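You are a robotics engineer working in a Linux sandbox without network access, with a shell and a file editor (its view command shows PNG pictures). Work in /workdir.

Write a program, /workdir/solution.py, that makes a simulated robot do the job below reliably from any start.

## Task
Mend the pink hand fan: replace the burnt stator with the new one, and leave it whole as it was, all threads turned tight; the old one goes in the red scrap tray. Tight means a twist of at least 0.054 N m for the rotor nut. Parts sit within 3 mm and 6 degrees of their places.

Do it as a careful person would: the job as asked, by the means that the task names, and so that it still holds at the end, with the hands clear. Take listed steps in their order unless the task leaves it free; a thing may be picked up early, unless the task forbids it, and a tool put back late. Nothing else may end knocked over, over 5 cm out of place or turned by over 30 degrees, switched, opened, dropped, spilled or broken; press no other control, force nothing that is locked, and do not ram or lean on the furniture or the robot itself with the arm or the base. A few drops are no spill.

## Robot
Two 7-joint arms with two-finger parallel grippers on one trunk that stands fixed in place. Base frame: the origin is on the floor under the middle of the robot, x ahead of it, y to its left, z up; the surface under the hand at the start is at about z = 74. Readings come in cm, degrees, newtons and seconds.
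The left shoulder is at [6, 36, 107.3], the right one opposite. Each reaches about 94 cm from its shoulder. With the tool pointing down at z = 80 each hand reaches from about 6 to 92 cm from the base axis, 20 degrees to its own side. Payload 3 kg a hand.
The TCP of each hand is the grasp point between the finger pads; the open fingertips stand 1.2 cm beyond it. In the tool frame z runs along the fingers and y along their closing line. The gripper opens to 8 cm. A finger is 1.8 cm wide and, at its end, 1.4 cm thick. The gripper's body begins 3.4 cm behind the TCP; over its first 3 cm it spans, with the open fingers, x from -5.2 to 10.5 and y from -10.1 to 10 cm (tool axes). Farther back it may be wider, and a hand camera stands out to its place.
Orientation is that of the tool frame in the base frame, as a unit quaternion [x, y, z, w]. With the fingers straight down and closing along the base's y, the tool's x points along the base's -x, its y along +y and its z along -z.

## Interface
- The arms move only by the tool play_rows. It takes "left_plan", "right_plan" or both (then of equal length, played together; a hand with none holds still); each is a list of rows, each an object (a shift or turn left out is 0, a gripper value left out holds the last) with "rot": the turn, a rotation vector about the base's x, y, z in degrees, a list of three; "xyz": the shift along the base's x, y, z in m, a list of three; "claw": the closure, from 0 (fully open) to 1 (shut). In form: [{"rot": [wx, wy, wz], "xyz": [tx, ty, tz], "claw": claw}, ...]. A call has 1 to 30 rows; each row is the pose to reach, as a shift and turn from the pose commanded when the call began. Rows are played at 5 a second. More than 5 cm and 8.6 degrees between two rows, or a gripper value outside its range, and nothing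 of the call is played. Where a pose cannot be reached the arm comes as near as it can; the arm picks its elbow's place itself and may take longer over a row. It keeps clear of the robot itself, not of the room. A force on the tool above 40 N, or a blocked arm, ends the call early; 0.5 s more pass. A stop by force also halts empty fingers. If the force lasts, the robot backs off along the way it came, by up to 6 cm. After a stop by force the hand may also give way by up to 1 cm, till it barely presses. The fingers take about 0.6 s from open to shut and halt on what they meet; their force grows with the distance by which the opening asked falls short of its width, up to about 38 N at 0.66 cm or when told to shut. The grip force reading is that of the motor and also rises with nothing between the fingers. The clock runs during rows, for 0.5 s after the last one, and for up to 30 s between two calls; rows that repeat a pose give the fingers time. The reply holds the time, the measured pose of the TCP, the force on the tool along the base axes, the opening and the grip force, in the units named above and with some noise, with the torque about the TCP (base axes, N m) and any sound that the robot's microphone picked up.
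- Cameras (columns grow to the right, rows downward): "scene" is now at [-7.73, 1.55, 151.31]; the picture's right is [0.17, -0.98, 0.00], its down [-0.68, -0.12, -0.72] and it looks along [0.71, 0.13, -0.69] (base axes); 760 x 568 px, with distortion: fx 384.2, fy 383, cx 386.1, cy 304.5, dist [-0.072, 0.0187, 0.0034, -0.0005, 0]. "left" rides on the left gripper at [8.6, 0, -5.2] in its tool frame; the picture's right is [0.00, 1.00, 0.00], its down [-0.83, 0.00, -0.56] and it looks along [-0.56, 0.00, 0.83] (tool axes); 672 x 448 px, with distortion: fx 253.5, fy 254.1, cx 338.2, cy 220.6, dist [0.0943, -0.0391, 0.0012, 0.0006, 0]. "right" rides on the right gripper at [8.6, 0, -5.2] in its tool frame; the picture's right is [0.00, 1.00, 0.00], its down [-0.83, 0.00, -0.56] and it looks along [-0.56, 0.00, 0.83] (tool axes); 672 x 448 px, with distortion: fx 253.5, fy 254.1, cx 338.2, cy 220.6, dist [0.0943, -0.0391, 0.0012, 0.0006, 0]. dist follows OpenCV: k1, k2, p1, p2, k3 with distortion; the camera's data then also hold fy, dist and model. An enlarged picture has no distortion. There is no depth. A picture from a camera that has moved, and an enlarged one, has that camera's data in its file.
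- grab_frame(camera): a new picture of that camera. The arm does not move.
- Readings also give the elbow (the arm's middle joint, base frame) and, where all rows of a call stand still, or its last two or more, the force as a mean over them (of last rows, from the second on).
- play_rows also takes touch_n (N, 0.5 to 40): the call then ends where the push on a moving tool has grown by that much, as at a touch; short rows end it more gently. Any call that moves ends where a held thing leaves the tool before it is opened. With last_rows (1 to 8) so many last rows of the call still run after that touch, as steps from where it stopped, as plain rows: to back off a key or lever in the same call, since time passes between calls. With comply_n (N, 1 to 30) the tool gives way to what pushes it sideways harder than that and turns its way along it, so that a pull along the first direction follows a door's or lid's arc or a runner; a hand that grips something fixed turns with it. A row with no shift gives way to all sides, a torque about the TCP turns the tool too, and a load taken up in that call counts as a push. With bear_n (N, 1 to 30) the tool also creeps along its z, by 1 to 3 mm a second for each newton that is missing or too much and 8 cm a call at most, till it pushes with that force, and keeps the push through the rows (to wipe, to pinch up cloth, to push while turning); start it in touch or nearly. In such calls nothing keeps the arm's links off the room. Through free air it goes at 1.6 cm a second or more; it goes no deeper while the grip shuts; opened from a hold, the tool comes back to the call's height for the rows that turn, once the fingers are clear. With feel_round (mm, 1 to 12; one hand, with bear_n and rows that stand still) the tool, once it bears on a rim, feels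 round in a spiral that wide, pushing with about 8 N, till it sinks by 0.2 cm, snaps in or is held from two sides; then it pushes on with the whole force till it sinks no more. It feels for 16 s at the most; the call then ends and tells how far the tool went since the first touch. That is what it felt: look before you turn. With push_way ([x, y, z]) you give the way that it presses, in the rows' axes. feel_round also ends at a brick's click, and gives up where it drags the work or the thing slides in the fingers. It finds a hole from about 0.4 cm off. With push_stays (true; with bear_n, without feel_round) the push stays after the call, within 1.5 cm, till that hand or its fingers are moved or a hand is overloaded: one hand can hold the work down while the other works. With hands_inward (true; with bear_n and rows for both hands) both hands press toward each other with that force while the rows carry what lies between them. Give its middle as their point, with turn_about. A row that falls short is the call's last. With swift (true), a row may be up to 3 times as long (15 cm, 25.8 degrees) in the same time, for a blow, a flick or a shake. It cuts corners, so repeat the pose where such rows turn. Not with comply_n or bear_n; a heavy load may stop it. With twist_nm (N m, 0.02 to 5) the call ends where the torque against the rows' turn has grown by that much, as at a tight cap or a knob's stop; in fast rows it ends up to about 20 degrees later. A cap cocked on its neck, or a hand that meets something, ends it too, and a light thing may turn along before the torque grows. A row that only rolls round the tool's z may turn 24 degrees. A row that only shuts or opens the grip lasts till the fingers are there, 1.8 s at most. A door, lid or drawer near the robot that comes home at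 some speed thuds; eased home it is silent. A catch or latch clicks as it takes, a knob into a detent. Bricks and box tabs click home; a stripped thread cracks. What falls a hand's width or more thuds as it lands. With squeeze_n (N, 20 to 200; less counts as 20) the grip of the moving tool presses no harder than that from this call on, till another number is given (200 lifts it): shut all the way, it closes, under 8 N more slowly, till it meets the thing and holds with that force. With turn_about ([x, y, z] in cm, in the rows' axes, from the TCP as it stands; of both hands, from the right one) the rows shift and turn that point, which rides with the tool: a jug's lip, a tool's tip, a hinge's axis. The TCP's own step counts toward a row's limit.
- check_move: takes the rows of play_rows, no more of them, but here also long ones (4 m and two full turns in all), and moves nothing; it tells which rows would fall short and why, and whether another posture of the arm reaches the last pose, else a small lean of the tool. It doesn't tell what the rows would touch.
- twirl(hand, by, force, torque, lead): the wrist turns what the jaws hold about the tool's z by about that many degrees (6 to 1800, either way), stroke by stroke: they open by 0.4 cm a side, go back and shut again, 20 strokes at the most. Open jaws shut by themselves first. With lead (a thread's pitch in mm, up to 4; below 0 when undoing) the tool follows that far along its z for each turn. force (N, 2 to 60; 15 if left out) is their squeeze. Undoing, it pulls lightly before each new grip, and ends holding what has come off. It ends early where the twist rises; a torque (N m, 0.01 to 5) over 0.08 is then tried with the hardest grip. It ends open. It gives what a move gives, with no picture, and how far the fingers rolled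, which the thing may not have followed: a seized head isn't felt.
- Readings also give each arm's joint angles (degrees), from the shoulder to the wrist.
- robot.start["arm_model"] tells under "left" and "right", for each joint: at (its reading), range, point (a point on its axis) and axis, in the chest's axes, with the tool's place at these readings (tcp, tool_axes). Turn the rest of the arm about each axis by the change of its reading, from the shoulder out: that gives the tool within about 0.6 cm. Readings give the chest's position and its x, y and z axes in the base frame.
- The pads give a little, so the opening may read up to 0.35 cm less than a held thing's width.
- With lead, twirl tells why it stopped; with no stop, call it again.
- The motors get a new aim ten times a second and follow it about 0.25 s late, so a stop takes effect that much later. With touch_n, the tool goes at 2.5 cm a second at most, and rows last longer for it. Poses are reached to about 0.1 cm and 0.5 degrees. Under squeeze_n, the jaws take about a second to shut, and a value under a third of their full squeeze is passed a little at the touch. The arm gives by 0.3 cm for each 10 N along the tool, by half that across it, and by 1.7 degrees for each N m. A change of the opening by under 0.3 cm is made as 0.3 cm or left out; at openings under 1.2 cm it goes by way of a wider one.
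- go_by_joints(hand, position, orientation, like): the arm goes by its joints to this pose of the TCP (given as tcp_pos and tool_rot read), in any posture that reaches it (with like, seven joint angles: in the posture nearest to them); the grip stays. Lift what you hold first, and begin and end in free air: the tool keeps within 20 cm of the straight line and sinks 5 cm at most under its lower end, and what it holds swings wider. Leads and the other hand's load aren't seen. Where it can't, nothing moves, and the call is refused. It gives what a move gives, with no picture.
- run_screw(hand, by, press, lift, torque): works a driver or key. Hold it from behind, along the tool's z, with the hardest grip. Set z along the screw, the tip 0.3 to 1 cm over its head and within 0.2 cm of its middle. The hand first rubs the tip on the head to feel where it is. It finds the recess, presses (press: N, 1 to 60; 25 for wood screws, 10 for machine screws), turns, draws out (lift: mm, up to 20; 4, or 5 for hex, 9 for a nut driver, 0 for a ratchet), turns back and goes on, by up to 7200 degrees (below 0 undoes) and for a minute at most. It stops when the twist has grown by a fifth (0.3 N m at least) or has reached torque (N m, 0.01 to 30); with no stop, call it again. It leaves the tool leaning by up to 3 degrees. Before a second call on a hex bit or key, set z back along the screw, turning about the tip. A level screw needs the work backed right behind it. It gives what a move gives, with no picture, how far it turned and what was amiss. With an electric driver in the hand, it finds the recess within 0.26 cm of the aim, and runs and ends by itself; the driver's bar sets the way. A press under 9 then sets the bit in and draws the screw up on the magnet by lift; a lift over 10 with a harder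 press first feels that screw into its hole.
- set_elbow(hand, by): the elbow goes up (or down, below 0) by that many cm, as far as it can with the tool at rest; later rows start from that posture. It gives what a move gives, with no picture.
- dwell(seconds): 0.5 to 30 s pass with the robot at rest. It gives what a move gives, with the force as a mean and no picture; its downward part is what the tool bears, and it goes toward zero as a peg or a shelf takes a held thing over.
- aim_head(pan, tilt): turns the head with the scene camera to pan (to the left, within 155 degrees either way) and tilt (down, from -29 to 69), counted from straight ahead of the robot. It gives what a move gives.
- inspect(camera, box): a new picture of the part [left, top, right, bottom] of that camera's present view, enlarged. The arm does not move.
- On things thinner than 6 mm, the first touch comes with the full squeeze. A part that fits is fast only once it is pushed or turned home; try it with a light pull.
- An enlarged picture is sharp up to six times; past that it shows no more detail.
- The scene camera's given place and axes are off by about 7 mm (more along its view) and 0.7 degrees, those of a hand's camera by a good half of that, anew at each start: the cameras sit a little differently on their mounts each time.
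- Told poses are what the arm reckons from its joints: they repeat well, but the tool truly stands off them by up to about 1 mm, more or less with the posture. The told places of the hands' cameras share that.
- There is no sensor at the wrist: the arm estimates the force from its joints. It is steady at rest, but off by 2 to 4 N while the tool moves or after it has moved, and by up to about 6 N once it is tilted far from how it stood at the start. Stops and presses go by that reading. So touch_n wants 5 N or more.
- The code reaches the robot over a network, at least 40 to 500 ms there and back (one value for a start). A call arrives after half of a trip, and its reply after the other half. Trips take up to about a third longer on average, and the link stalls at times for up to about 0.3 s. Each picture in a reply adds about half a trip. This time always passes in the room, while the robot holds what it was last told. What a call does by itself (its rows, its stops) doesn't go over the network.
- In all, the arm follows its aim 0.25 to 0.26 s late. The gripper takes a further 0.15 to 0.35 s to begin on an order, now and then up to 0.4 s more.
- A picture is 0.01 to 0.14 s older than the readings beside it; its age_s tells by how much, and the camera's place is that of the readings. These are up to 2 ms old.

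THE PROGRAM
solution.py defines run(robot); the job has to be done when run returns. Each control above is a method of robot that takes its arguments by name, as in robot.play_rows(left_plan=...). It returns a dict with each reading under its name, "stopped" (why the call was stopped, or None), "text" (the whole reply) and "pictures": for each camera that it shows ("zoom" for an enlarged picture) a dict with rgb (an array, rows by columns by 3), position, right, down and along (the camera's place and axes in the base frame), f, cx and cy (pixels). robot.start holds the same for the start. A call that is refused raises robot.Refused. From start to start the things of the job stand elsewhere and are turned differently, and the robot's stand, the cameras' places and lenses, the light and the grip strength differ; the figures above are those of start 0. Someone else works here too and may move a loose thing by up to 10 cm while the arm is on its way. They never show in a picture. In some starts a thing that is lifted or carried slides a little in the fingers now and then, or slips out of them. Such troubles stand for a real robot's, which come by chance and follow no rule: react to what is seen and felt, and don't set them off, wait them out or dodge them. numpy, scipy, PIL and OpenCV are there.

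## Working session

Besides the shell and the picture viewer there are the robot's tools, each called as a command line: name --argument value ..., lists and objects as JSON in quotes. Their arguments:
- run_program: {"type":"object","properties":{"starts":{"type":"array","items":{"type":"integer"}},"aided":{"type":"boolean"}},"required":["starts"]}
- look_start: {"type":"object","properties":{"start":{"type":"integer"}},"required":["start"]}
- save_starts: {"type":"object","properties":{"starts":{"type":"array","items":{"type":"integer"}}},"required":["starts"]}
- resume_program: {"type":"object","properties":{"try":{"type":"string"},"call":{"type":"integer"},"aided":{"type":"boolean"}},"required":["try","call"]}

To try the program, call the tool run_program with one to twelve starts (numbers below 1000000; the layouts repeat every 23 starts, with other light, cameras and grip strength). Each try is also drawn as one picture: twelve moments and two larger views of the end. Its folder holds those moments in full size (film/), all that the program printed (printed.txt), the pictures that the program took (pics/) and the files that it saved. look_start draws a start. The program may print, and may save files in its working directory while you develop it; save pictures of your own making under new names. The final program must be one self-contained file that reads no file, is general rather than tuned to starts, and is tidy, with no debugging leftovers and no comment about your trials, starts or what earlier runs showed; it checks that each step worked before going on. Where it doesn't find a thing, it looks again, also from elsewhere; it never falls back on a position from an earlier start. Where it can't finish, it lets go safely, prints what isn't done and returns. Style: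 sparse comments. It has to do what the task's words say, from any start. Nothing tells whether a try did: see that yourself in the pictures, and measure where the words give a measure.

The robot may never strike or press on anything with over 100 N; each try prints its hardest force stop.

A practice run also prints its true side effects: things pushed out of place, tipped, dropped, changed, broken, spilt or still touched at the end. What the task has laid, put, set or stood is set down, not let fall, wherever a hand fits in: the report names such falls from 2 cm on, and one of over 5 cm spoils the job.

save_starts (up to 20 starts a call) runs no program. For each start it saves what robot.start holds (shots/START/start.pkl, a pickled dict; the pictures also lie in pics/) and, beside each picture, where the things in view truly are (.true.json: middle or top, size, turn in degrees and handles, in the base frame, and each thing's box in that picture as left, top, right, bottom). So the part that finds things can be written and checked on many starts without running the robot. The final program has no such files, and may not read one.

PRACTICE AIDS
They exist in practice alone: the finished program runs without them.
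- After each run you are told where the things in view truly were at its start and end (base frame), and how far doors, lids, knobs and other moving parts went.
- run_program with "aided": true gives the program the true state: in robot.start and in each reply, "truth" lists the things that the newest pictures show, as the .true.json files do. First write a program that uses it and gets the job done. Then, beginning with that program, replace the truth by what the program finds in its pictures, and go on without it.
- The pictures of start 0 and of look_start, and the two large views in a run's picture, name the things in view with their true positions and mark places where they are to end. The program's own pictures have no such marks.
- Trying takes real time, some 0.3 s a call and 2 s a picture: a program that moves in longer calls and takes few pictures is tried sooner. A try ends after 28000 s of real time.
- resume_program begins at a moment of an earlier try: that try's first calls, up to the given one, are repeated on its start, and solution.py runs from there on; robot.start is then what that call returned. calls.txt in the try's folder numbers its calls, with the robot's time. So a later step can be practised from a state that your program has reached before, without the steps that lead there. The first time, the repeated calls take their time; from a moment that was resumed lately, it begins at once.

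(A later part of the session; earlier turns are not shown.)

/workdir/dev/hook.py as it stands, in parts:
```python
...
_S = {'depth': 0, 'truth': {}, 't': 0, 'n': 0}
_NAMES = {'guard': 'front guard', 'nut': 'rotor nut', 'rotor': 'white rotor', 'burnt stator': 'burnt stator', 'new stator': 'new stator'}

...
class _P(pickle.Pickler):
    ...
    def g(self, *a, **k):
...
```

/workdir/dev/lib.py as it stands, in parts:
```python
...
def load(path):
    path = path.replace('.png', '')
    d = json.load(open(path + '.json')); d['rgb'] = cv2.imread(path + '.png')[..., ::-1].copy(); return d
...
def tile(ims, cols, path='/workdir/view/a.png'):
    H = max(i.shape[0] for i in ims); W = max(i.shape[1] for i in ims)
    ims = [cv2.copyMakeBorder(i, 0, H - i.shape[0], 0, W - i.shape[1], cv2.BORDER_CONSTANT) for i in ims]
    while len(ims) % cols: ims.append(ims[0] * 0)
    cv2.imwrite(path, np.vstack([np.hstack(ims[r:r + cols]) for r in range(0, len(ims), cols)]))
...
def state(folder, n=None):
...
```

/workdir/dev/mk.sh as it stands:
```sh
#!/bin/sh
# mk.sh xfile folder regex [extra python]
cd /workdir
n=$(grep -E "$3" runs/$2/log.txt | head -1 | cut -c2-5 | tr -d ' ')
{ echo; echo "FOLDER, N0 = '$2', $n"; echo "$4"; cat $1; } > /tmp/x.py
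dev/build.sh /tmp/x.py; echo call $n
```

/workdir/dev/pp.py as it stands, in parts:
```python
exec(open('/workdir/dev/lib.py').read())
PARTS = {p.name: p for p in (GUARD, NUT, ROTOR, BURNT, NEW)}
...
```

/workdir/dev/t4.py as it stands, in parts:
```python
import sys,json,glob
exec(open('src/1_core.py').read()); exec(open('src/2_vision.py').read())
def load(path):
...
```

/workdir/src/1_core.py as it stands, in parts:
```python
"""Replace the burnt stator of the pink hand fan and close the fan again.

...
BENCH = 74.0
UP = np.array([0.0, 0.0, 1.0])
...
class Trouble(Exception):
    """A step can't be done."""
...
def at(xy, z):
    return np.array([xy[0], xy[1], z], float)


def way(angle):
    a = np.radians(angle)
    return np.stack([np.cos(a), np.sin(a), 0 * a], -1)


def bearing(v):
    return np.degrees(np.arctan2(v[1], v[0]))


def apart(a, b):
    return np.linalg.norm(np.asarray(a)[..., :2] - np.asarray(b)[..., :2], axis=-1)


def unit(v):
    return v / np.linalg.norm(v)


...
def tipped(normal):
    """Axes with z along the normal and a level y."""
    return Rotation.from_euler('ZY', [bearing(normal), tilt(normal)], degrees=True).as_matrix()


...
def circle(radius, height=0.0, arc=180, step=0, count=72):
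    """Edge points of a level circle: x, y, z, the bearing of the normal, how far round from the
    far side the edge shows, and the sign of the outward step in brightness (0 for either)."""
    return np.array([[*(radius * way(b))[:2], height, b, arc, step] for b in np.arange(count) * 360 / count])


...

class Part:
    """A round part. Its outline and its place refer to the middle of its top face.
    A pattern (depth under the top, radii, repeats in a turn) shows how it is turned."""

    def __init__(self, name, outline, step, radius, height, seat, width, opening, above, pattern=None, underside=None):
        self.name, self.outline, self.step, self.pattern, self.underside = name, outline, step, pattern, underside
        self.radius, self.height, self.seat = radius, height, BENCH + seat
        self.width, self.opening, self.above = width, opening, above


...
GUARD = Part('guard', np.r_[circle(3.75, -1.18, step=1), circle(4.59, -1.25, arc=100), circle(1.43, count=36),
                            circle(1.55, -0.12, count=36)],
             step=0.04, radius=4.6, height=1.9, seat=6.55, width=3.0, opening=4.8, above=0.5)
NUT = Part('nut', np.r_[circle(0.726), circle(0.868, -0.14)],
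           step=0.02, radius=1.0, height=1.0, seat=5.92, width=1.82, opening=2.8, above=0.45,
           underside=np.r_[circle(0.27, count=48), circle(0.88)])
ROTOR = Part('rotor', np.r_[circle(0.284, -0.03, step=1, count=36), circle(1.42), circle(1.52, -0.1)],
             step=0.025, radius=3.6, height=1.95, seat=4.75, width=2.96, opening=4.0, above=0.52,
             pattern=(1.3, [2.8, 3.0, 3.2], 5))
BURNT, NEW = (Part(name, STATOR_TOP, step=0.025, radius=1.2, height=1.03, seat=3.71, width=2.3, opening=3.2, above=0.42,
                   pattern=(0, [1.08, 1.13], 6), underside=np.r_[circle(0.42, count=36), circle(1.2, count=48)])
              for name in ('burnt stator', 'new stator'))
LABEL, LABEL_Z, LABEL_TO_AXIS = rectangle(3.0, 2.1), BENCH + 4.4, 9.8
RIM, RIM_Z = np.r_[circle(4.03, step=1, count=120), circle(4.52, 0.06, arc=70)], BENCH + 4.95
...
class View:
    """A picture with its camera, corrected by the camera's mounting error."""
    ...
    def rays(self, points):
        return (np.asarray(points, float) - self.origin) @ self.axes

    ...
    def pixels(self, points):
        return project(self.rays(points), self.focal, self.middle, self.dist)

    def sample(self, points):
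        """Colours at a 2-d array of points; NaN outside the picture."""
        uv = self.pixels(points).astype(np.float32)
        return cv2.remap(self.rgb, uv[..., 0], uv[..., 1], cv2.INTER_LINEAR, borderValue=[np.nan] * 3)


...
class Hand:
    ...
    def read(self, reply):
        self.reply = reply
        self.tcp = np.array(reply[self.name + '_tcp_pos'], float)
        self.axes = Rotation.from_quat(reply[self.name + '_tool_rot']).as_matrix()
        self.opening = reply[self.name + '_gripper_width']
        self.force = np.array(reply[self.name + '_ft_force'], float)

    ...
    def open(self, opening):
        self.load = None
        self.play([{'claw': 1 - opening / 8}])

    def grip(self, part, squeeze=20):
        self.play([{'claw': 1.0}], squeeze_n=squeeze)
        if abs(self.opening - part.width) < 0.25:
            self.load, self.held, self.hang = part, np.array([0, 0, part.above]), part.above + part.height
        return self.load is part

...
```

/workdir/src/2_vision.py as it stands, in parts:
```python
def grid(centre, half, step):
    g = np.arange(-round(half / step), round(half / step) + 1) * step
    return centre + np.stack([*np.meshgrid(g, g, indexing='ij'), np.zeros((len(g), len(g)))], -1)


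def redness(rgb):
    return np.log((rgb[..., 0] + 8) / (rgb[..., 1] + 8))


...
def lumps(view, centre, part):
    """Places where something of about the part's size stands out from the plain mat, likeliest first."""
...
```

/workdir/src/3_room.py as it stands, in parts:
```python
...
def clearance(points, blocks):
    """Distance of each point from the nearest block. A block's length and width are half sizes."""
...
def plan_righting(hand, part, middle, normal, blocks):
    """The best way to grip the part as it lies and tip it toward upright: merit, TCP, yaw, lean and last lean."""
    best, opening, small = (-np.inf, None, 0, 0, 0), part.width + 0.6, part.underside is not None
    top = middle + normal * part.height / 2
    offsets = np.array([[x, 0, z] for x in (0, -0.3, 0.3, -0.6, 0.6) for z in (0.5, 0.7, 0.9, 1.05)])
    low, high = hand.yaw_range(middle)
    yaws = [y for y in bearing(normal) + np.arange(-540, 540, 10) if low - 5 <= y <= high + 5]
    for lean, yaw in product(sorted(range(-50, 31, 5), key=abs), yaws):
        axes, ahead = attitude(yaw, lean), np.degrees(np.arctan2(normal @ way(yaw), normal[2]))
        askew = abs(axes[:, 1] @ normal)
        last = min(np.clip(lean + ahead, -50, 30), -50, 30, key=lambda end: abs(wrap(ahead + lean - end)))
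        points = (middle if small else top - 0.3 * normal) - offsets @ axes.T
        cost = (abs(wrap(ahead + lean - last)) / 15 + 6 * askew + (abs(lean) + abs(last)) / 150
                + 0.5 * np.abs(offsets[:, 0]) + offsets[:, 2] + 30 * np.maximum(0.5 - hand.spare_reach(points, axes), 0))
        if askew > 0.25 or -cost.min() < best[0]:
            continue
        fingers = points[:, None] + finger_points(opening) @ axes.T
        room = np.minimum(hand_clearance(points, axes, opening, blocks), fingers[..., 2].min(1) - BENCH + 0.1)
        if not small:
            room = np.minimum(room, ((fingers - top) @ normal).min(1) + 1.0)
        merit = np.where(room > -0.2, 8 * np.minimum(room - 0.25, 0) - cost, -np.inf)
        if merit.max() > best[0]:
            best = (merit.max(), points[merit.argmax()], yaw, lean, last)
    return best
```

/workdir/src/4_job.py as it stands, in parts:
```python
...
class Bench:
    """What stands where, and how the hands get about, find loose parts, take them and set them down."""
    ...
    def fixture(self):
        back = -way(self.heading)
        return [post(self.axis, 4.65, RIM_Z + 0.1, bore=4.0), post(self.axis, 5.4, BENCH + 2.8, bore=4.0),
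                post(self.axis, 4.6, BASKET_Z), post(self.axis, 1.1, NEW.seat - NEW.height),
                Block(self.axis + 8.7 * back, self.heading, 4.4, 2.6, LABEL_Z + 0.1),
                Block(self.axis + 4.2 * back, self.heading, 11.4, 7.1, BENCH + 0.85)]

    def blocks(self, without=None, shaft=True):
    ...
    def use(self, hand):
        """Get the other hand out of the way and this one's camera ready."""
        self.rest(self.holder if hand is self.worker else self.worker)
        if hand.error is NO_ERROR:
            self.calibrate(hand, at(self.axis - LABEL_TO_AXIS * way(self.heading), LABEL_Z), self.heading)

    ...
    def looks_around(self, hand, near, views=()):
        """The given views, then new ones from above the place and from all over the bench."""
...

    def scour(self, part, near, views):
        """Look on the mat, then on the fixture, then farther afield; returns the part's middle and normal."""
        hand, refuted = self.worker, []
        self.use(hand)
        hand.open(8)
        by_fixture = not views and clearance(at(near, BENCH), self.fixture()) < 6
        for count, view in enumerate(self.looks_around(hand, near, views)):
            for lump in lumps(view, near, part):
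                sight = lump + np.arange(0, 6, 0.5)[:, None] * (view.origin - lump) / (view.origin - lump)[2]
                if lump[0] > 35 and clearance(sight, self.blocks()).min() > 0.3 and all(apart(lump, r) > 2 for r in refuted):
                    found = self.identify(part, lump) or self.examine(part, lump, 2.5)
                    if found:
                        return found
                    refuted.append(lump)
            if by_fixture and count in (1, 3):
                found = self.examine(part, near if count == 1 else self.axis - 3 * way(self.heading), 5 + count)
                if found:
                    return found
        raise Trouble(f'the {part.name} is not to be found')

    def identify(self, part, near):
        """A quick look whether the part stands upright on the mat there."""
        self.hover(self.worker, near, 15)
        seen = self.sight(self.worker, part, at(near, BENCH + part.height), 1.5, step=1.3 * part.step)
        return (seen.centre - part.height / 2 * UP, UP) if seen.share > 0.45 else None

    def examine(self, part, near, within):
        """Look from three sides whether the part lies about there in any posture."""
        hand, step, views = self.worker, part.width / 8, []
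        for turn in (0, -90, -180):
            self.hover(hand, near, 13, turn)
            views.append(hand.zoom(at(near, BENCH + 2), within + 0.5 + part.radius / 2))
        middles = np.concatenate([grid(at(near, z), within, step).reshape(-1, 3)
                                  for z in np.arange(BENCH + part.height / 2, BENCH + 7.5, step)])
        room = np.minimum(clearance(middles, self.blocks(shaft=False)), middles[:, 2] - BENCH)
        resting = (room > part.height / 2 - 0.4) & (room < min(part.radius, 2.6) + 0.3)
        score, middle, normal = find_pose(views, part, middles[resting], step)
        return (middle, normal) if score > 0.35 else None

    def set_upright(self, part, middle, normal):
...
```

View /workdir/view/a.png

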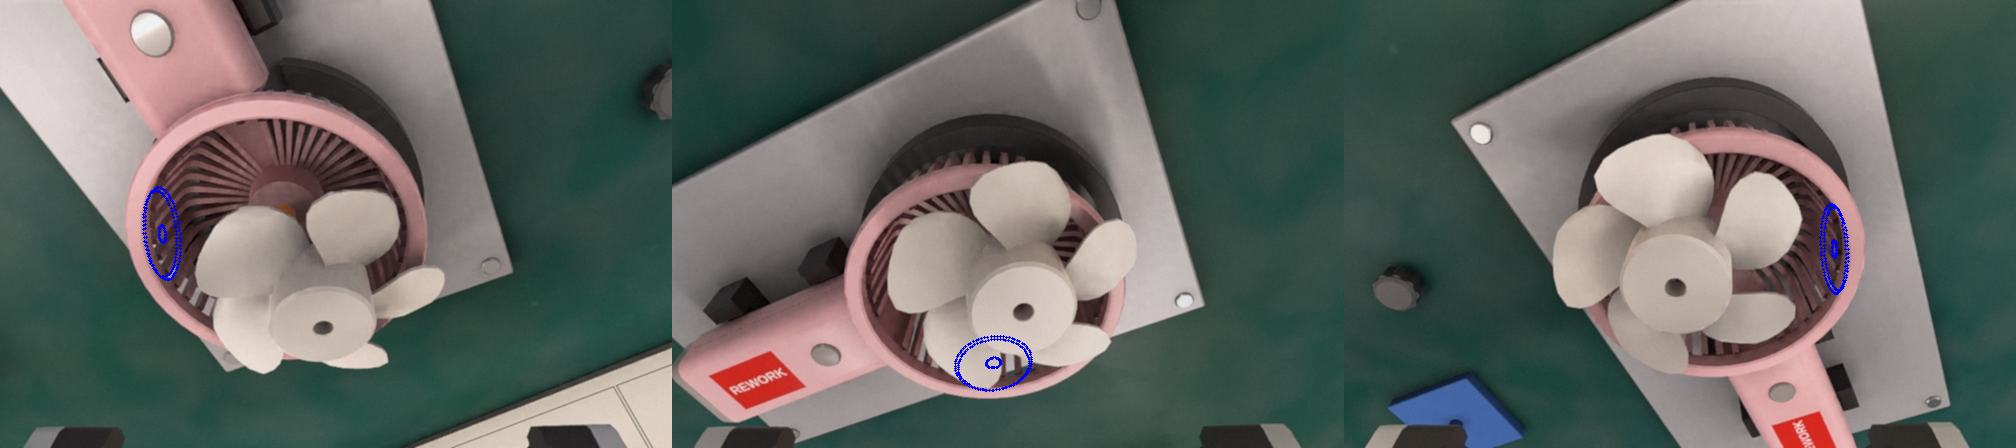

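```bash
cd /workdir && ls runs/*/drop*.pkl runs/*/pose*.pkl; cat dev/xdata.py; sed -n 1,200p dev/loc.py | tail -40
```

```text
runs/040_start137/drop0.pkl
runs/040_start137/drop1.pkl
runs/040_start137/drop2.pkl
runs/040_start137/drop3.pkl
runs/040_start137/drop4.pkl
runs/041_start137/drop0.pkl
runs/041_start137/drop1.pkl
runs/041_start137/drop10.pkl
runs/041_start137/drop11.pkl
runs/041_start137/drop12.pkl
runs/041_start137/drop13.pkl
runs/041_start137/drop14.pkl
runs/041_start137/drop15.pkl
runs/041_start137/drop16.pkl
runs/041_start137/drop17.pkl
runs/041_start137/drop2.pkl
runs/041_start137/drop3.pkl
runs/041_start137/drop4.pkl
runs/041_start137/drop5.pkl
runs/041_start137/drop6.pkl
runs/041_start137/drop7.pkl
runs/041_start137/drop8.pkl
runs/041_start137/drop9.pkl
runs/042_start137/pose153.pkl
runs/042_start137/pose192.pkl

def experiment(robot):
    job = _load(robot, FOLDER, N0)
    hand = job.worker
    rng = np.random.default_rng(SEED)
    def tr(part):
        _S['truth'].pop(_NAMES[part.name], None)
        robot.grab_frame(camera=hand.name)
        for p, turn in ((job.lies[part], 0), (job.lies[part], -180), (job.axis, 0)):
            if _NAMES[part.name] in _S['truth']: break
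            job.hover(hand, p, 20, turn); robot.grab_frame(camera=hand.name)
        t = _S['truth'][_NAMES[part.name]]
        job.lies[part] = at(t['centre'], 76)
        return t
    def blind(part):
        t = tr(part); c = np.array(t['centre'])
        for wish in (0, -60 * hand.side, -120 * hand.side):
            z = t['foot_top_z'][0] + 1.45 if part.radius < 2 else c[2] + 1.45
            _, spot, yaw, _ = plan_grip(hand, part, [at(c, z - part.above)], job.blocks(without=part), wish, leans=[0])
            if spot is None: return False
            hand.open(part.opening + (0.5 if c[2] < 76 or part.radius > 2 else 0))
            hand.go(at(hand.aim, 86)); hand.go(at(c, 86), yaw); hand.go(at(c, max(z + 2, 81.5)))
            hand.move(at(c, z), step=0.4, touch_n=6)
            hand.play([{'claw': 1.0}], squeeze_n=20)
            w = hand.opening
            hand.move(at(c, 84), step=0.6)
            if hand.opening > 0.6 and abs(w - hand.opening) < 0.3: return True
        return False
    n = 0
    for part, kinds in PLAN:
        for kind in kinds:
            if not blind(part): _say('lost', part.name); break
            b = rng.uniform(0, 360)
            if kind == 'mat':
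                spots = job.free_spots(NUT, [hand]); target = spots[rng.integers(len(spots))]; z = 81.5
            elif kind == 'plate': target = job.axis + rng.uniform(-9, -5) * way(0) + rng.choice([-1, 1]) * 5 * way(90); z = 81.8
            elif kind == 'edge': target = job.axis + rng.uniform(5, 8) * way(rng.choice([-1, 1]) * rng.uniform(50, 150)); z = 82.6
            else: target = job.axis + rng.uniform(0.7, 3) * way(b); z = 82.6 if part.radius > 2 else 81.6
            v = (1.8 if kind == 'mat' else 0.4) * way(b + 90)
            hand.go(at(target - 4 * v, 84), 0); hand.go(at(target - 4 * v, z))
            w = hand.opening
            hand.play([{'xyz': (k * v / 100).tolist(), 'claw': 1.0 if k < 3 else 1 - (w + 0.7) / 8} for k in range(1, 7)])
            hand.aim = hand.tcp
            hand.go(at(hand.aim, 87), opening=8)
            t = tr(part); near = at(np.array(t['centre']) + rng.uniform(-2.5, 2.5, 3), 76)
            views = []
            for turn in (-180, -90, 0):
                try: job.hover(hand, near, 13, turn)
                except Trouble: continue
                views += [hand.zoom(near, 7 + 2 * (part.radius > 2)).picture]
            job.hover(hand, near + 4 * way(b), 20); wide = hand.look().picture
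            t = tr(part)
            _say(n, part.name, kind, t['centre'], t['tilt'])
            pickle.dump(dict(part=part.name, kind=kind, near=near, views=views, wide=wide, truth=t, error=hand.error, axis=job.axis, heading=job.heading, all=dict(_S['truth'])), open(f'drop{n}.pkl', 'wb'))
            n += 1
        job.lies[part] = at(tr(part)['centre'], 76)
    middles = middles[(room > part.height / 2 - 0.4) & (room < min(part.radius, 2.6) + 0.3)]
    k = np.arange(120) + 0.5
    z = 1 - k / 60
    normals = np.r_[[UP, -UP], way(137.508 * k) * np.sqrt(1 - z * z)[:, None] + z[:, None] * UP]
    normals = normals[normals[:, 2] > (-2 if part in UNDER else 0.3)]
    distance = np.linalg.norm(views[0].origin - near)
    coarse, fine = ([edge_maps(view, blur, distance) for view in views] for blur in (step / 2, 0.05))
    found = []
    for normal in normals:
        scores = pose_match(views, coarse, part, middles, normal, 4)
        for _ in range(3):
            middle = middles[scores.argmax()]
            found.append((scores.max(), middle, normal))
            scores[np.linalg.norm(middles - middle, axis=1) < 1] = -1
    shifts = np.stack(np.meshgrid(*[[0, -1, 1]] * 3), -1).reshape(-1, 3)
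    best = []
    for _, middle, normal in sorted(found, key=lambda f: -f[0])[:keep]:
        for maps, size in ((coarse, 0.6), (coarse, 0.4), (fine, 0.3), (fine, 0.3), (fine, 0.2), (fine, 0.15), (fine, 0.1)):
            tried = middle + size * step * shifts
            leans = [n / np.linalg.norm(n) for n in normal + 0.25 * size * shifts[shifts[:, 2] == 0] @ frame(normal).T]
            scores = np.array([pose_match(views, maps, part, tried, n, 1) for n in leans])
            i, j = np.unravel_index(scores.argmax(), scores.shape)
            normal, middle = leans[i], tried[j]
        best.append((scores.max(), middle, normal))
    return sorted(best, key=lambda f: -f[0]), len(middles)

PARTS = {p.name: p for p in (GUARD, NUT, ROTOR, BURNT, NEW)}
def one(f):
    d = pickle.load(open(f, 'rb')); part = PARTS[d['part']]
    views = [View(p, d['error']) for p in d['views']]
    b = Bench.__new__(Bench); b.axis, b.heading = d['axis'], d['heading']
    blocks = [k for k in b.fixture() if k.top != SHAFT_TOP and k.top != BASKET_Z] + [post(b.axis, 4.6, 75.8), post(b.axis, 1.1, 76.68)]
    t = time.time(); best, n = find_pose(views, part, d['near'], 6, blocks); s, m, nrm = best[0]
    T = d['truth']; other = [q for q in best if np.linalg.norm(q[1] - m) > 1 or q[2] @ nrm < 0.8]
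    return (f"{f[5:8]} {f.split('drop')[1][:-4]:2s} {part.name[:6]:6s} {d['kind']:6s} score {s:.2f} err {np.round(m - T['centre'], 1)} tilt {np.degrees(np.arccos(nrm[2])):.0f}/{T['tilt']}"
            f" next {other[0][0] if other else 0:.2f} n {n} {time.time() - t:.0f}s")
if __name__ == '__main__':
    from multiprocessing import Pool
    files = sorted((f for a in sys.argv[1:] for f in glob.glob(f'runs/{a}*/drop*.pkl')), key=lambda f: (f[:8], int(f.split('drop')[1][:-4])))
    with Pool(os.cpu_count()) as p: print('\n'.join(p.map(one, files, 1)))
```

```bash
cd /workdir && cat > dev/cases.py <<'EOF'
exec(open('/workdir/dev/lib.py').read())
PARTS = {p.name: p for p in (GUARD, NUT, ROTOR, BURNT, NEW)}
NAMES = {'guard': 'front guard', 'nut': 'rotor nut', 'rotor': 'white rotor', 'burnt stator': 'burnt stator', 'new stator': 'new stator'}
def case(f):
    d = pickle.load(open(f, 'rb'))
    if 'middles' in d:
        views = []
        for p, o, a in d['views']:
            v = View(p); v.origin, v.axes = o, a; views.append(v)
        folder = f.split('/')[-2]; job = state(folder)
        near = at(np.array(d['truth']['centre']) + [1, -1, 0], 76)
        return dict(part=PARTS[d['part']], views=views, near=near, truth=d['truth'], axis=job.axis, heading=job.heading, kind='run', all={})
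    return dict(part=PARTS[d['part']], views=[View(p, d['error']) for p in d['views']], near=d['near'], truth=d['truth'], axis=d['axis'], heading=d['heading'], kind=d['kind'], all=d['all'])
def files(*runs):
    return sorted((f for a in runs for g in ('drop', 'pose') for f in glob.glob(f'/workdir/runs/{a}*/{g}*.pkl')), key=lambda f: (f.split('/')[-2], int(re.findall(r'\d+', f)[-1])))
def crop(v, c, r, n=110):
    u = v.pixels(np.array(c, float)); k = r * v.focal[0] / v.rays(c)[2]
    M = np.array([[2 * k / n, 0, u[0] - k], [0, 2 * k / n, u[1] - k]])
    return cv2.warpAffine(v.picture['rgb'][..., ::-1].copy(), M, (n, n), flags=cv2.INTER_CUBIC | cv2.WARP_INVERSE_MAP)
if __name__ == '__main__':
    ims = []
    for f in files(*sys.argv[1:]):
        c = case(f)
        im = np.hstack([crop(v, c['truth']['centre'], c['part'].radius * 1.5, 120) for v in c['views']])
        cv2.putText(im, f"{f.split('/')[-2][:3]} {f.split('/')[-1][:-4]} t{c['truth']['tilt']}", (2, 12), 0, 0.45, (0, 255, 255), 1)
        ims.append(im)
    tile(ims, 4)
EOF
python dev/cases.py 040 041 042
```

```text
(no output)
```

View /workdir/view/a.png

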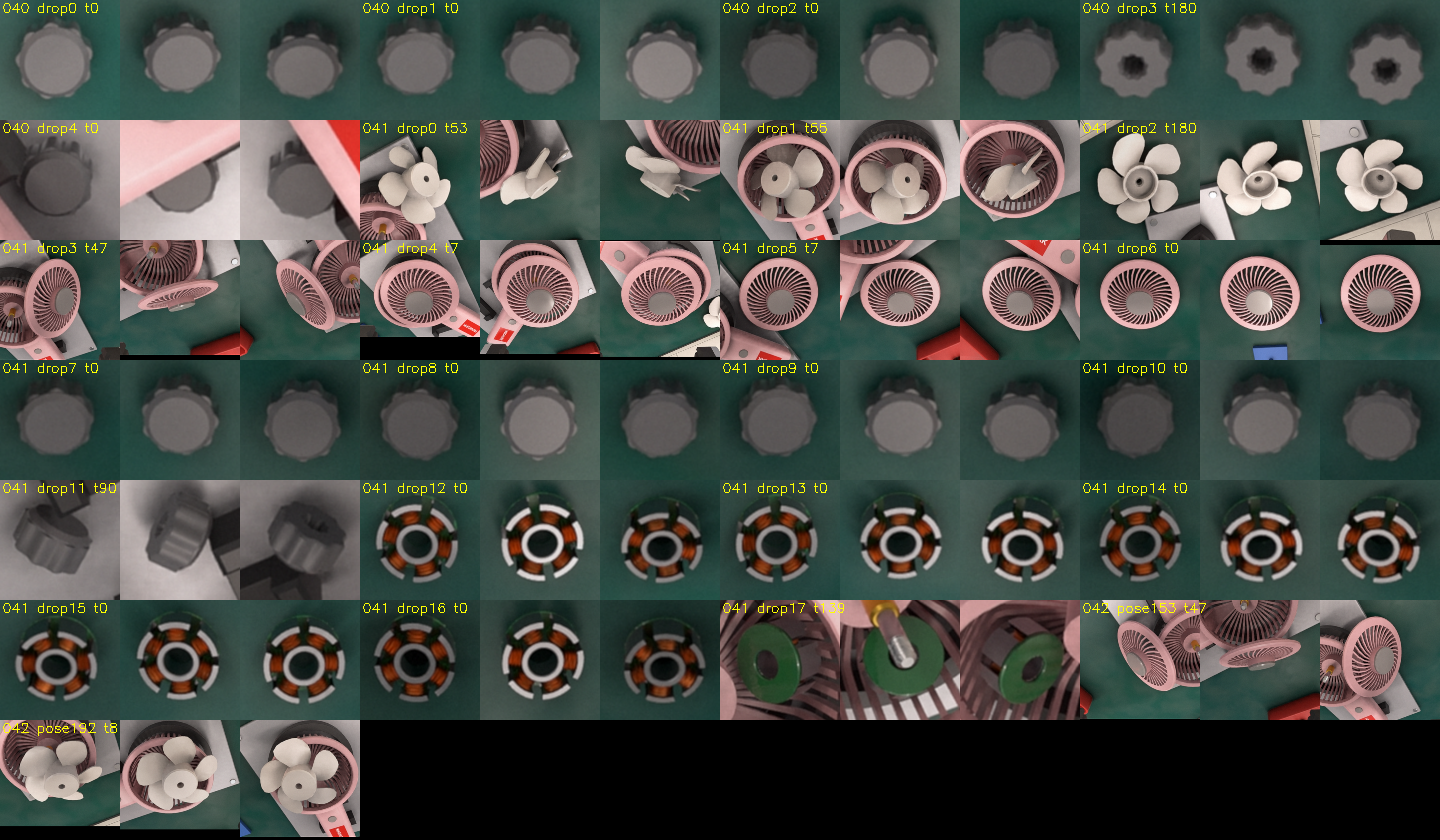

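```bash
cd /workdir && cat > /tmp/m.py <<'EOF'
__name__ = 'x'
exec(open('/workdir/dev/cases.py').read())
for f in files('040', '041', '042'):
    c = case(f); p, T = c['part'], c['truth']
    if T['tilt'] not in (0, 180, 7, 8): continue
    top = np.array(T['centre']) + p.height / 2 * UP
    out = []
    for r in {'guard': [1.0, 4.2], 'nut': [0.55], 'rotor': [0.85], 'new stator': [0.52, 0.8]}[p.name]:
        for v in c['views']:
            rgb = v.sample((top - (1.18 if r > 4 else 0) * UP + r * way(np.arange(0, 360, 10)))[None])[0]
            out.append(f'{np.nanmedian(redness(rgb)):.2f}/{np.nanmedian(rgb.mean(1)):.0f}')
    print(f[-22:], p.name, *out)
c = case('/workdir/runs/041_start137/drop17.pkl')
for v in c['views']:
    im = crop(v, c['truth']['centre'], 1.8, 12)[..., ::-1].astype(float)
    print(np.round(redness(im)[3:9] * 100).astype(int))
EOF
python /tmp/m.py
```

```text
040_start137/drop0.pkl nut 0.04/127 0.05/121 0.05/110
040_start137/drop1.pkl nut 0.04/109 0.04/108 0.05/132
040_start137/drop2.pkl nut 0.04/82 0.05/116 0.04/87
040_start137/drop3.pkl nut 0.04/106 0.04/109 0.05/109
040_start137/drop4.pkl nut 0.07/87 0.07/121 0.06/97
041_start137/drop2.pkl rotor 0.09/125 0.10/115 0.09/107
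041_start137/drop4.pkl guard 0.08/118 0.08/139 0.08/129 0.28/179 0.23/191 0.27/185
041_start137/drop5.pkl guard 0.08/119 0.09/145 0.08/136 0.28/168 0.19/174 0.23/179
041_start137/drop6.pkl guard 0.08/134 0.08/191 0.09/146 0.27/191 0.24/203 0.27/191
041_start137/drop7.pkl nut 0.04/88 0.05/103 0.05/87
041_start137/drop8.pkl nut 0.04/82 0.05/121 0.05/89
041_start137/drop9.pkl nut 0.04/88 0.05/115 0.05/98
41_start137/drop10.pkl nut 0.04/72 0.05/108 0.05/86
41_start137/drop12.pkl new stator 0.03/107 0.03/142 0.04/131 0.73/40 0.61/45 0.62/51
41_start137/drop13.pkl new stator 0.03/65 0.03/78 0.04/127 0.59/42 0.42/53 0.62/44
41_start137/drop14.pkl new stator 0.03/89 0.04/162 0.04/167 0.68/43 0.66/50 0.73/44
41_start137/drop15.pkl new stator 0.04/90 0.04/64 0.04/136 0.62/41 0.53/47 0.74/47
41_start137/drop16.pkl new stator 0.03/51 0.04/90 0.04/81 0.73/33 0.59/45 0.66/35
2_start137/pose192.pkl rotor 0.07/186 0.06/202 0.07/177
[[ 21  24  30 -36 -37 -44 -33  20  23  35  43  39]
 [ 28  31 -17 -32 -37 -36 -37 -35  24  24  32  19]
 [ 25  25 -35 -33 -25 -29 -44 -51  16  17  33  39]
 [ 27  25 -25 -28  18  26 -63 -57  -9  17  10  17]
 [ 24  30 -16 -31   4  23 -75 -71 -30  21  31  31]
 [ 24  24  27 -34 -74 -46 -76 -68   2  26  30  18]]
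[[ 26  27  34  14  16  24  32 -29 -32 -34  34   5]
 [ 37  24  29 -73 -48  13   5 -19 -36 -35   0  41]
 [ 11  22  29 -72 -50   0   4   7 -38 -38 -38  36]
 [ 25  32  23 -75 -49 -45   3   4 -35 -39 -39   6]
 [ 34  36  30 -77 -49 -43 -36 -40 -41 -40 -19   7]
 [ 24  42  44   6 -49 -43 -43 -46 -43 -41   7  34]]
[[ 26  32  36  36  20  27  38  30  28  37  38  30]
 [ 39  34  38  14  21  15  69 -23 -26 -25  12  30]
 [ 30  34  35  16  16  -2 -39 -37 -34 -28 -14  29]
 [ 34  32  33  28  13 -51 -36  -5   9 -31 -26  41]
 [ 36  36  25  25  14 -47 -40  20  -7 -27  -7  31]
 [ 33  35  31  17 -35 -47 -39   7 -59 -43  28  21]]
```

```bash
cd /workdir && cat > dev/loc2.py <<'EOF'
__name__, MAIN = 'x', __name__ == '__main__'
exec(open('/workdir/dev/cases.py').read())
W = float(os.environ.get('W', 0.5))
GREY, GREEN, WARM = (-0.12, 0.18), (-2, -0.12), (-0.12, 2)
TINT = {'guard': [(1.0, GREY)], 'nut': [(0.55, GREY), (0.57, GREY)], 'rotor': [(0.85, GREY)], 'new stator': [(0.8, WARM), (0.8, GREEN)], 'burnt stator': [(0.8, WARM), (0.8, GREEN)]}

def edge_maps(view, sigma):
    dx, dy = (12 * sigma * gaussian_filter(np.log(view.rgb + 20), (sigma, sigma, 0), order=o) for o in ((0, 1, 0), (1, 0, 0)))
    strength = np.array([np.tanh(np.abs(dx * c + dy * s).max(2)) for c, s, _ in way(np.arange(0, 180, 15))])
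    return np.pad(np.r_[np.roll(strength, 6, 0) - 0.7 * strength, [redness(view.rgb)]], ((0, 0), (1, 1), (1, 1))).astype(np.float32)

def look_up(view, layers, layer, centres, offsets):
    x, y, z = (centres[:, i, None] + offsets[:, i].astype(np.float32) for i in range(3))
    u = np.clip(x / z * view.focal[0] + view.middle[0] + 1.5, 0, layers.shape[2] - 1).astype(int)
    v = np.clip(y / z * view.focal[1] + view.middle[1] + 1.5, 0, layers.shape[1] - 1).astype(int)
    return layers[layer, v, u]

def pose_match(views, maps, part, middles, normal, thin=1):
    axes, total, count, off = tipped(normal), 0, 0, []
    faces = zip([part.outline, part.underside], [axes, axes * [1, -1, -1]], TINT[part.name])
    for (view, edges), (outline, face, (radius, (low, high))) in product(zip(views, maps), faces):
        outline, sight = outline[::thin], unit(view.origin - middles.mean(0))
        walls, outer = way(outline[:, 3]) @ face.T, apart(outline, 0 * UP) > 0.45 * part.width
        shown = (face[:, 2] @ sight > 0.2) | outer & (walls @ sight > 0.2)
        offsets = ((outline[shown, :3] + part.height / 2 * UP) @ face.T @ view.axes)
        centres, tangents = view.rays(middles).astype(np.float32), np.cross(face[:, 2], walls[shown]) @ view.axes
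        rays = centres.mean(0) + offsets
        direction = np.round(bearing((tangents - rays * tangents[:, 2:] / rays[:, 2:]).T) / 15).astype(int) % 12
        total, count = total + look_up(view, edges, direction, centres, offsets).sum(1), count + shown.sum()
        if face[:, 2] @ sight > 0.2:
            red = look_up(view, edges, 12, centres, (radius * way(np.arange(0, 360, 10 * thin)) + part.height / 2 * UP) @ face.T @ view.axes)
            off.append(((red < low) | (red > high)).mean(1))
    return total / (count + 60 / thin) - W * (np.mean(off, 0) if off else 1)

def find_pose(views, part, middles, step):
    rises = 1 - (np.arange(120) + 0.5) / 60
    normals = np.r_[[UP, -UP], way(137.508 * np.arange(120)) * np.sqrt(1 - rises ** 2)[:, None] + rises[:, None] * UP]
    coarse, fine = ([edge_maps(view, blur * view.focal[0] / view.rays(middles.mean(0))[2]) for view in views]
                    for blur in (step / 2, 0.05))
    guesses, matches = [], []
    for normal in normals[normals[:, 2] > 0.3] if part.underside is None else normals:
        scores = pose_match(views, coarse, part, middles, normal, thin=4)
        for _ in range(3):
            guesses.append((scores.max(), middles[scores.argmax()], normal))
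            scores[np.linalg.norm(middles - guesses[-1][1], axis=1) < 1] = -1
    shifts = np.array(list(product((0, -1, 1), repeat=3)))
    for _, middle, normal in sorted(guesses, key=lambda g: -g[0])[:25]:
        for maps, size in zip([coarse] * 2 + [fine] * 5, (0.6, 0.4, 0.3, 0.3, 0.2, 0.15, 0.1)):
            places = middle + size * step * shifts
            leans = [unit(n) for n in normal + 0.25 * size * shifts[::3] @ tipped(normal).T]
            scores = np.array([pose_match(views, maps, part, places, lean) for lean in leans])
            i, j = np.unravel_index(scores.argmax(), scores.shape)
            normal, middle = leans[i], places[j]
        matches.append((scores.max(), middle, normal))
    return sorted(matches, key=lambda m: -m[0])

def cands(c, part, within=6):
    b = Bench.__new__(Bench); b.axis, b.heading = c['axis'], c['heading']; step = part.width / 8
    middles = np.concatenate([grid(at(c['near'], z), within, step).reshape(-1, 3) for z in np.arange(BENCH + part.height / 2, BENCH + 7.5, step)])
    room = np.minimum(clearance(middles, b.fixture()), middles[:, 2] - BENCH)
    return middles[(room > part.height / 2 - 0.4) & (room < min(part.radius, 2.6) + 0.3)], step

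def one(f):
    c = case(f); part, T = c['part'], c['truth']
    best = find_pose(c['views'], part, *cands(c, part)); s, m, nrm = best[0]
    other = [q for q in best if np.linalg.norm(q[1] - m) > 1 or q[2] @ nrm < 0.8]
    neg = []
    if c['kind'] != 'mat' and os.environ.get('NEG'):
        for p in (GUARD, NUT, ROTOR, NEW):
            if p is not part:
                q = find_pose(c['views'], p, *cands(c, p))[0]
                t = c['all'].get(NAMES[p.name])
                neg.append(f"{p.name[:3]} {q[0]:.2f}" + ('*' if t and np.linalg.norm(q[1] - t['centre']) < 1 else '') + ('@' if np.linalg.norm(q[1] - T['centre']) < part.radius else ''))
    return (f"{f.split('/')[-2][:3]} {f.split('/')[-1][:-4]:7s} {part.name[:6]:6s} {c['kind']:6s} score {s:.2f} err {np.abs(m - T['centre']).max():.1f} tilt {np.degrees(np.arccos(nrm[2])):.0f}/{T['tilt']}"
            f" next {other[0][0] if other else 0:.2f} | " + ' '.join(neg))
if MAIN:
    from multiprocessing import Pool
    __name__ = '__main__'; one.__module__ = '__main__'
    with Pool(os.cpu_count()) as p: print('\n'.join(p.map(one, files(*sys.argv[1:]), 1)))
EOF
nproc; time OMP_NUM_THREADS=1 NEG=1 python dev/loc2.py 040 041 042
```

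```text
2
040 drop0   nut    mat    score 0.52 err 0.1 tilt 4/0 next 0.33 | 
040 drop1   nut    mat    score 0.53 err 0.1 tilt 3/0 next 0.34 | 
040 drop2   nut    mat    score 0.51 err 0.0 tilt 2/0 next 0.34 | 
040 drop3   nut    mat    score 0.56 err 0.1 tilt 176/180 next 0.42 | 
040 drop4   nut    plate  score 0.37 err 0.0 tilt 22/0 next 0.29 | gua 0.19 rot 0.31 new 0.28
041 drop0   rotor  edge   score 0.45 err 0.1 tilt 50/53 next 0.30 | gua 0.26@ nut 0.31@ new 0.30
041 drop1   rotor  basket score 0.51 err 0.0 tilt 56/55 next 0.38 | gua 0.33@ nut 0.34 new 0.36
041 drop2   rotor  edge   score 0.49 err 0.4 tilt 7/180 next 0.41 | gua 0.29@ nut 0.42@ new 0.34@
041 drop3   guard  edge   score 0.47 err 0.1 tilt 45/47 next 0.22 | nut 0.27 rot 0.40@ new 0.33@
041 drop4   guard  basket score 0.47 err 0.1 tilt 7/7 next 0.24 | nut 0.29 rot 0.36 new 0.33
041 drop5   guard  edge   score 0.55 err 0.1 tilt 7/7 next 0.00 | nut 0.40@ rot 0.33@ new 0.34@
041 drop6   guard  mat    score 0.54 err 0.1 tilt 1/0 next 0.00 | 
041 drop7   nut    mat    score 0.50 err 0.1 tilt 0/0 next 0.34 | 
041 drop8   nut    mat    score 0.49 err 0.1 tilt 3/0 next 0.32 | 
041 drop9   nut    mat    score 0.51 err 0.1 tilt 3/0 next 0.34 | 
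041 drop10  nut    mat    score 0.50 err 0.1 tilt 3/0 next 0.34 | 
041 drop11  nut    plate  score 0.43 err 0.1 tilt 90/90 next 0.40 | gua 0.19 rot 0.30 new 0.25@
041 drop12  new st mat    score 0.47 err 0.1 tilt 3/0 next 0.30 | 
041 drop13  new st mat    score 0.48 err 0.1 tilt 1/0 next 0.35 | 
041 drop14  new st mat    score 0.48 err 0.1 tilt 4/0 next 0.32 | 
041 drop15  new st mat    score 0.49 err 0.1 tilt 2/0 next 0.33 | 
041 drop16  new st mat    score 0.47 err 0.1 tilt 1/0 next 0.38 | 
041 drop17  new st basket score 0.44 err 0.1 tilt 137/139 next 0.33 | gua 0.21 nut 0.32 rot 0.31
042 pose153 guard  run    score 0.50 err 0.1 tilt 46/47 next 0.19 | nut 0.28@ rot 0.40@ new 0.34@
042 pose192 rotor  run    score 0.45 err 0.1 tilt 8/8 next 0.30 | gua 0.28@ nut 0.30 new 0.33
real	3m15.851s
user	5m59.133s
sys	0m4.045s
```

```bash
cd /workdir && python - <<'EOF'
import re
def sub(f, a, b):
    s = open(f).read(); assert s.count(a) == 1, (f, a, s.count(a)); open(f, 'w').write(s.replace(a, b))
s = open('src/1_core.py').read()
i, j = s.index('class Part:'), s.index('LABEL, LABEL_Z')
s = s[:i] + '''# A face of a part: its edges, and the radius and the range of redness of a plain ring on it.
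Face = namedtuple('Face', 'outline ring tint')
GREY, GREEN, NOT_GREEN = (-0.12, 0.18), (-9, -0.12), (-0.12, 9)


class Part:
    """A round part. Its place and its outline refer to the middle of its top face; a second face is its underside.
    Step is the grain in which it is looked for, and above the height of the TCP over the top in a grip.
    A pattern (depth under the top, radii, repeats in a turn) shows how it is turned."""

    def __init__(self, name, faces, step, radius, height, seat, width, opening, above, pattern=None):
        self.name, self.faces, self.outline, self.step, self.pattern = name, faces, faces[0].outline, step, pattern
        self.radius, self.height, self.seat = radius, height, BENCH + seat
        self.width, self.opening, self.above = width, opening, above


GUARD = Part('guard', [Face(np.r_[circle(3.75, -1.18, step=1), circle(4.59, -1.25, arc=100), circle(1.43, count=36),
                                  circle(1.55, -0.12, count=36)], 1.0, GREY)],
             step=0.04, radius=4.6, height=1.9, seat=6.55, width=3.0, opening=4.8, above=0.5)
NUT = Part('nut', [Face(np.r_[circle(0.726), circle(0.868, -0.14)], 0.55, GREY),
                   Face(np.r_[circle(0.27, count=48), circle(0.88)], 0.57, GREY)],
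           step=0.02, radius=1.0, height=1.0, seat=5.92, width=1.82, opening=2.8, above=0.45)
ROTOR = Part('rotor', [Face(np.r_[circle(0.284, -0.03, step=1, count=36), circle(1.42), circle(1.52, -0.1)], 0.85, GREY)],
             step=0.025, radius=3.6, height=1.95, seat=4.75, width=2.96, opening=4.0, above=0.52,
             pattern=(1.3, [2.8, 3.0, 3.2], 5))
STATOR = [Face(np.r_[circle(0.44, step=1, count=36), circle(0.6, step=-1, count=36),
                     circle(1.03, step=1, count=48), circle(1.18, step=-1, count=48)], 0.8, NOT_GREEN),
          Face(np.r_[circle(0.42, count=36), circle(1.2, count=48)], 0.8, GREEN)]
BURNT, NEW = (Part(name, STATOR, step=0.025, radius=1.2, height=1.03, seat=3.71, width=2.3, opening=3.2, above=0.42,
                   pattern=(0, [1.08, 1.13], 6)) for name in ('burnt stator', 'new stator'))
''' + s[j:]
open('src/1_core.py', 'w').write(s)

s = open('src/2_vision.py').read()
i, j = s.index('def edge_maps'), s.index('def find_pose')
s = s[:i] + '''class EdgeMaps:
    """For each pixel of an undistorted view: how well an edge runs in each of twelve directions, and its redness."""

    def __init__(self, view, blur, near):
        sigma = blur * view.focal[0] / view.rays(near)[2]
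        dx, dy = (12 * sigma * gaussian_filter(np.log(view.rgb + 20), (sigma, sigma, 0), order=o) for o in ((0, 1, 0), (1, 0, 0)))
        strength = np.array([np.tanh(np.abs(dx * c + dy * s).max(2)) for c, s, _ in way(np.arange(0, 180, 15))])
        layers = np.r_[np.roll(strength, 6, 0) - 0.7 * strength, [redness(view.rgb)]]
        self.view, self.layers = view, np.pad(layers, ((0, 0), (1, 1), (1, 1))).astype(np.float32)

    def look_up(self, middles, offsets, tangents=None):
        """Edges along the tangents, or else the redness, at each offset from each middle."""
        view, layer = self.view, 12
        centres, offsets = view.rays(middles).astype(np.float32), (offsets @ view.axes).astype(np.float32)
        if tangents is not None:
            rays, tangents = centres.mean(0) + offsets, tangents @ view.axes
            layer = np.round(bearing((tangents - rays * tangents[:, 2:] / rays[:, 2:]).T) / 15).astype(int) % 12
        x, y, z = (centres[:, i, None] + offsets[:, i] for i in range(3))
        u = np.clip(x / z * view.focal[0] + view.middle[0] + 1.5, 0, self.layers.shape[2] - 1).astype(int)
        v = np.clip(y / z * view.focal[1] + view.middle[1] + 1.5, 0, self.layers.shape[1] - 1).astype(int)
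        return self.layers[layer, v, u]


def pose_match(all_maps, part, middles, normal, thin=1):
    """How well the views show the part at each of the middles, its top facing along the normal."""
    total, count, off_colour, lift = 0, 60 / thin, [], part.height / 2 * UP
    for maps, (face, flip) in product(all_maps, zip(part.faces, (1, -1))):
        outline, axes = face.outline[::thin], tipped(normal) * [1, flip, flip]
        sight, walls = unit(maps.view.origin - middles.mean(0)), way(outline[:, 3]) @ axes.T
        in_view = axes[:, 2] @ sight > 0.2
        shown = in_view | (apart(outline, 0 * UP) > 0.45 * part.width) & (walls @ sight > 0.2)
        edges = maps.look_up(middles, (outline[shown, :3] + lift) @ axes.T, np.cross(axes[:, 2], walls[shown]))
        total, count = total + edges.sum(1), count + shown.sum()
        if in_view:
            red = maps.look_up(middles, (face.ring * way(np.arange(0, 360, 10 * thin)) + lift) @ axes.T)
            off_colour.append((red != np.clip(red, *face.tint)).mean(1))
    return total / count - 0.5 * np.mean(off_colour or [1], axis=0)


''' + s[j:]
open('src/2_vision.py', 'w').write(s)
sub('src/2_vision.py', '''    coarse, fine = ([edge_maps(view, blur * view.focal[0] / view.rays(middles.mean(0))[2]) for view in views]
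                    for blur in (step / 2, 0.05))
''', '''    coarse, fine = ([EdgeMaps(view, blur, middles.mean(0)) for view in views] for blur in (step / 2, 0.05))
''')
sub('src/2_vision.py', 'for normal in normals[normals[:, 2] > 0.3] if part.underside is None else normals:', 'for normal in normals if len(part.faces) == 2 else normals[normals[:, 2] > 0.3]:')
sub('src/2_vision.py', 'pose_match(views, coarse, part', 'pose_match(coarse, part')
sub('src/2_vision.py', 'pose_match(views, maps, part', 'pose_match(maps, part')
sub('src/3_room.py', 'part.underside is not None', 'len(part.faces) == 2')
s = open('src/4_job.py').read()
i, j = s.index('    def scour('), s.index('    def identify(')
s = s[:i] + '''    def scour(self, part, near, views):
        """Look on the mat, then on the fixture, then farther afield; returns the part's middle and normal."""
        hand, tried, matches = self.worker, [], [(0, None, None)]
        self.use(hand)
        hand.open(8)
        by_fixture = not views and clearance(at(near, BENCH), self.fixture()) < 6
        for count, view in enumerate(self.looks_around(hand, near, views)):
            for lump in lumps(view, near, part):
                sight = lump + np.arange(0, 6, 0.5)[:, None] * (view.origin - lump) / (view.origin - lump)[2]
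                if lump[0] > 35 and clearance(sight, self.blocks()).min() > 0.3 and all(apart(lump, t) > 2 for t in tried):
                    tried.append(lump)
                    matches.append(self.identify(part, lump) or self.examine(part, lump, 2.5))
                    if matches[-1][0] > 0.42:
                        return matches[-1][1:]
            if by_fixture and count in (1, 3):
                matches.append(self.examine(part, near if count == 1 else self.axis - 3 * way(self.heading), 5 + count))
            best = max(matches, key=lambda m: m[0])
            if best[0] > (0.42 if count < 3 or not by_fixture else 0.34):
                return best[1:]
        raise Trouble(f'the {part.name} is not to be found')

''' + s[j:]
open('src/4_job.py', 'w').write(s)
sub('src/4_job.py', 'return (seen.centre - part.height / 2 * UP, UP) if seen.share > 0.45 else None', 'return (seen.share, seen.centre - part.height / 2 * UP, UP) if seen.share > 0.45 else None')
sub('src/4_job.py', '''        score, middle, normal = find_pose(views, part, middles[resting], step)
        return (middle, normal) if score > 0.35 else None
''', '''        return find_pose(views, part, middles[resting], step)
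''')
sub('src/4_job.py', '"""Look from three sides whether the part lies about there in any posture."""', '"""Look from three sides for the part in any posture; returns a score, its middle and its normal."""')
EOF
cat > /tmp/m.py <<'EOF'
__name__ = 'x'
exec(open('/workdir/dev/cases.py').read())
src = open('/workdir/dev/loc2.py').read(); exec(src[src.index('def cands'):src.index('def one')])
for f in ['runs/042_start137/pose192.pkl', 'runs/041_start137/drop17.pkl', 'runs/040_start137/drop3.pkl']:
    c = case('/workdir/' + f); t = time.time(); print(find_pose(c['views'], c['part'], *cands(c, c['part'])), c['truth']['centre'], time.time() - t)
EOF
python /tmp/m.py; dev/mk.sh dev/xbad.py 037_start137 "fit new stator" "SEED=3; PLAN=[(GUARD,'edge'),(ROTOR,'basket'),(NUT,'flip'),(NEW,'flip'),(NUT,'plate'),(NEW,'basket')]"
```

```text
(np.float64(0.4503759765625), array([70.409,  6.91 , 80.322]), array([0.135, 0.027, 0.99 ])) [70.5, 6.8, 80.4] 4.545705080032349
(np.float64(0.4442729547113536), array([69.101,  3.152, 76.7  ]), array([-0.353, -0.579, -0.735])) [69.1, 3.1, 76.7] 11.043763399124146
(np.float64(0.5644843884252482), array([ 56.609, -11.053,  74.375]), array([-0.069,  0.019, -0.997])) [56.5, -11.1, 74.5] 8.296997785568237
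call 130
```

resume_program --try "037_start137" --call 130 --aided true

```text
start 137: the program ran to its end; ended at 525 s after 104 calls; force stops 0; side effects: rework nut is still touched; picture: runs/043_start137/film.png
truly, at the start (base frame, cm): new stator middle [48.0, 5.5, 74.6], turned 176.0 degrees; white rotor middle [69.2, 6.0, 77.8], turned -90.0 degrees; front guard middle [69.0, 6.0, 79.6], turned -90.0 degrees; rework scrap top [67.0, -19.0, 74.4], turned -90.0 degrees; red scrap tray middle [67.0, -19.0, 75.5], turned -90.0 degrees; spare part peg middle [63.0, 23.0, 74.6], turned -90.0 degrees; pink hand fan middle [64.8, 6.0, 77.2], turned -90.0 degrees
truly, at the end (base frame, cm): new stator middle [48.0, 5.5, 74.6], turned 176.0 degrees; white rotor middle [53.2, 21.7, 75.0], turned -107.0 degrees; rotor nut middle [58.5, -6.6, 78.1], turned 45.0 degrees; front guard middle [71.1, 31.8, 75.0], turned -54.0 degrees; burnt stator middle [66.5, -19.1, 74.9], turned -120.0 degrees; rework scrap top [67.0, -19.0, 74.4], turned -90.0 degrees; pink hand fan middle [64.9, 5.9, 77.2], turned -91.0 degrees; red scrap tray middle [67.0, -19.0, 75.5], turned -90.0 degrees; spare part peg middle [63.0, 23.0, 74.6], turned -90.0 degrees; leaflet middle [94.9, 7.2, 87.3], turned -82.0 degrees
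failed nut flip the left hand was held up: out of reach
```

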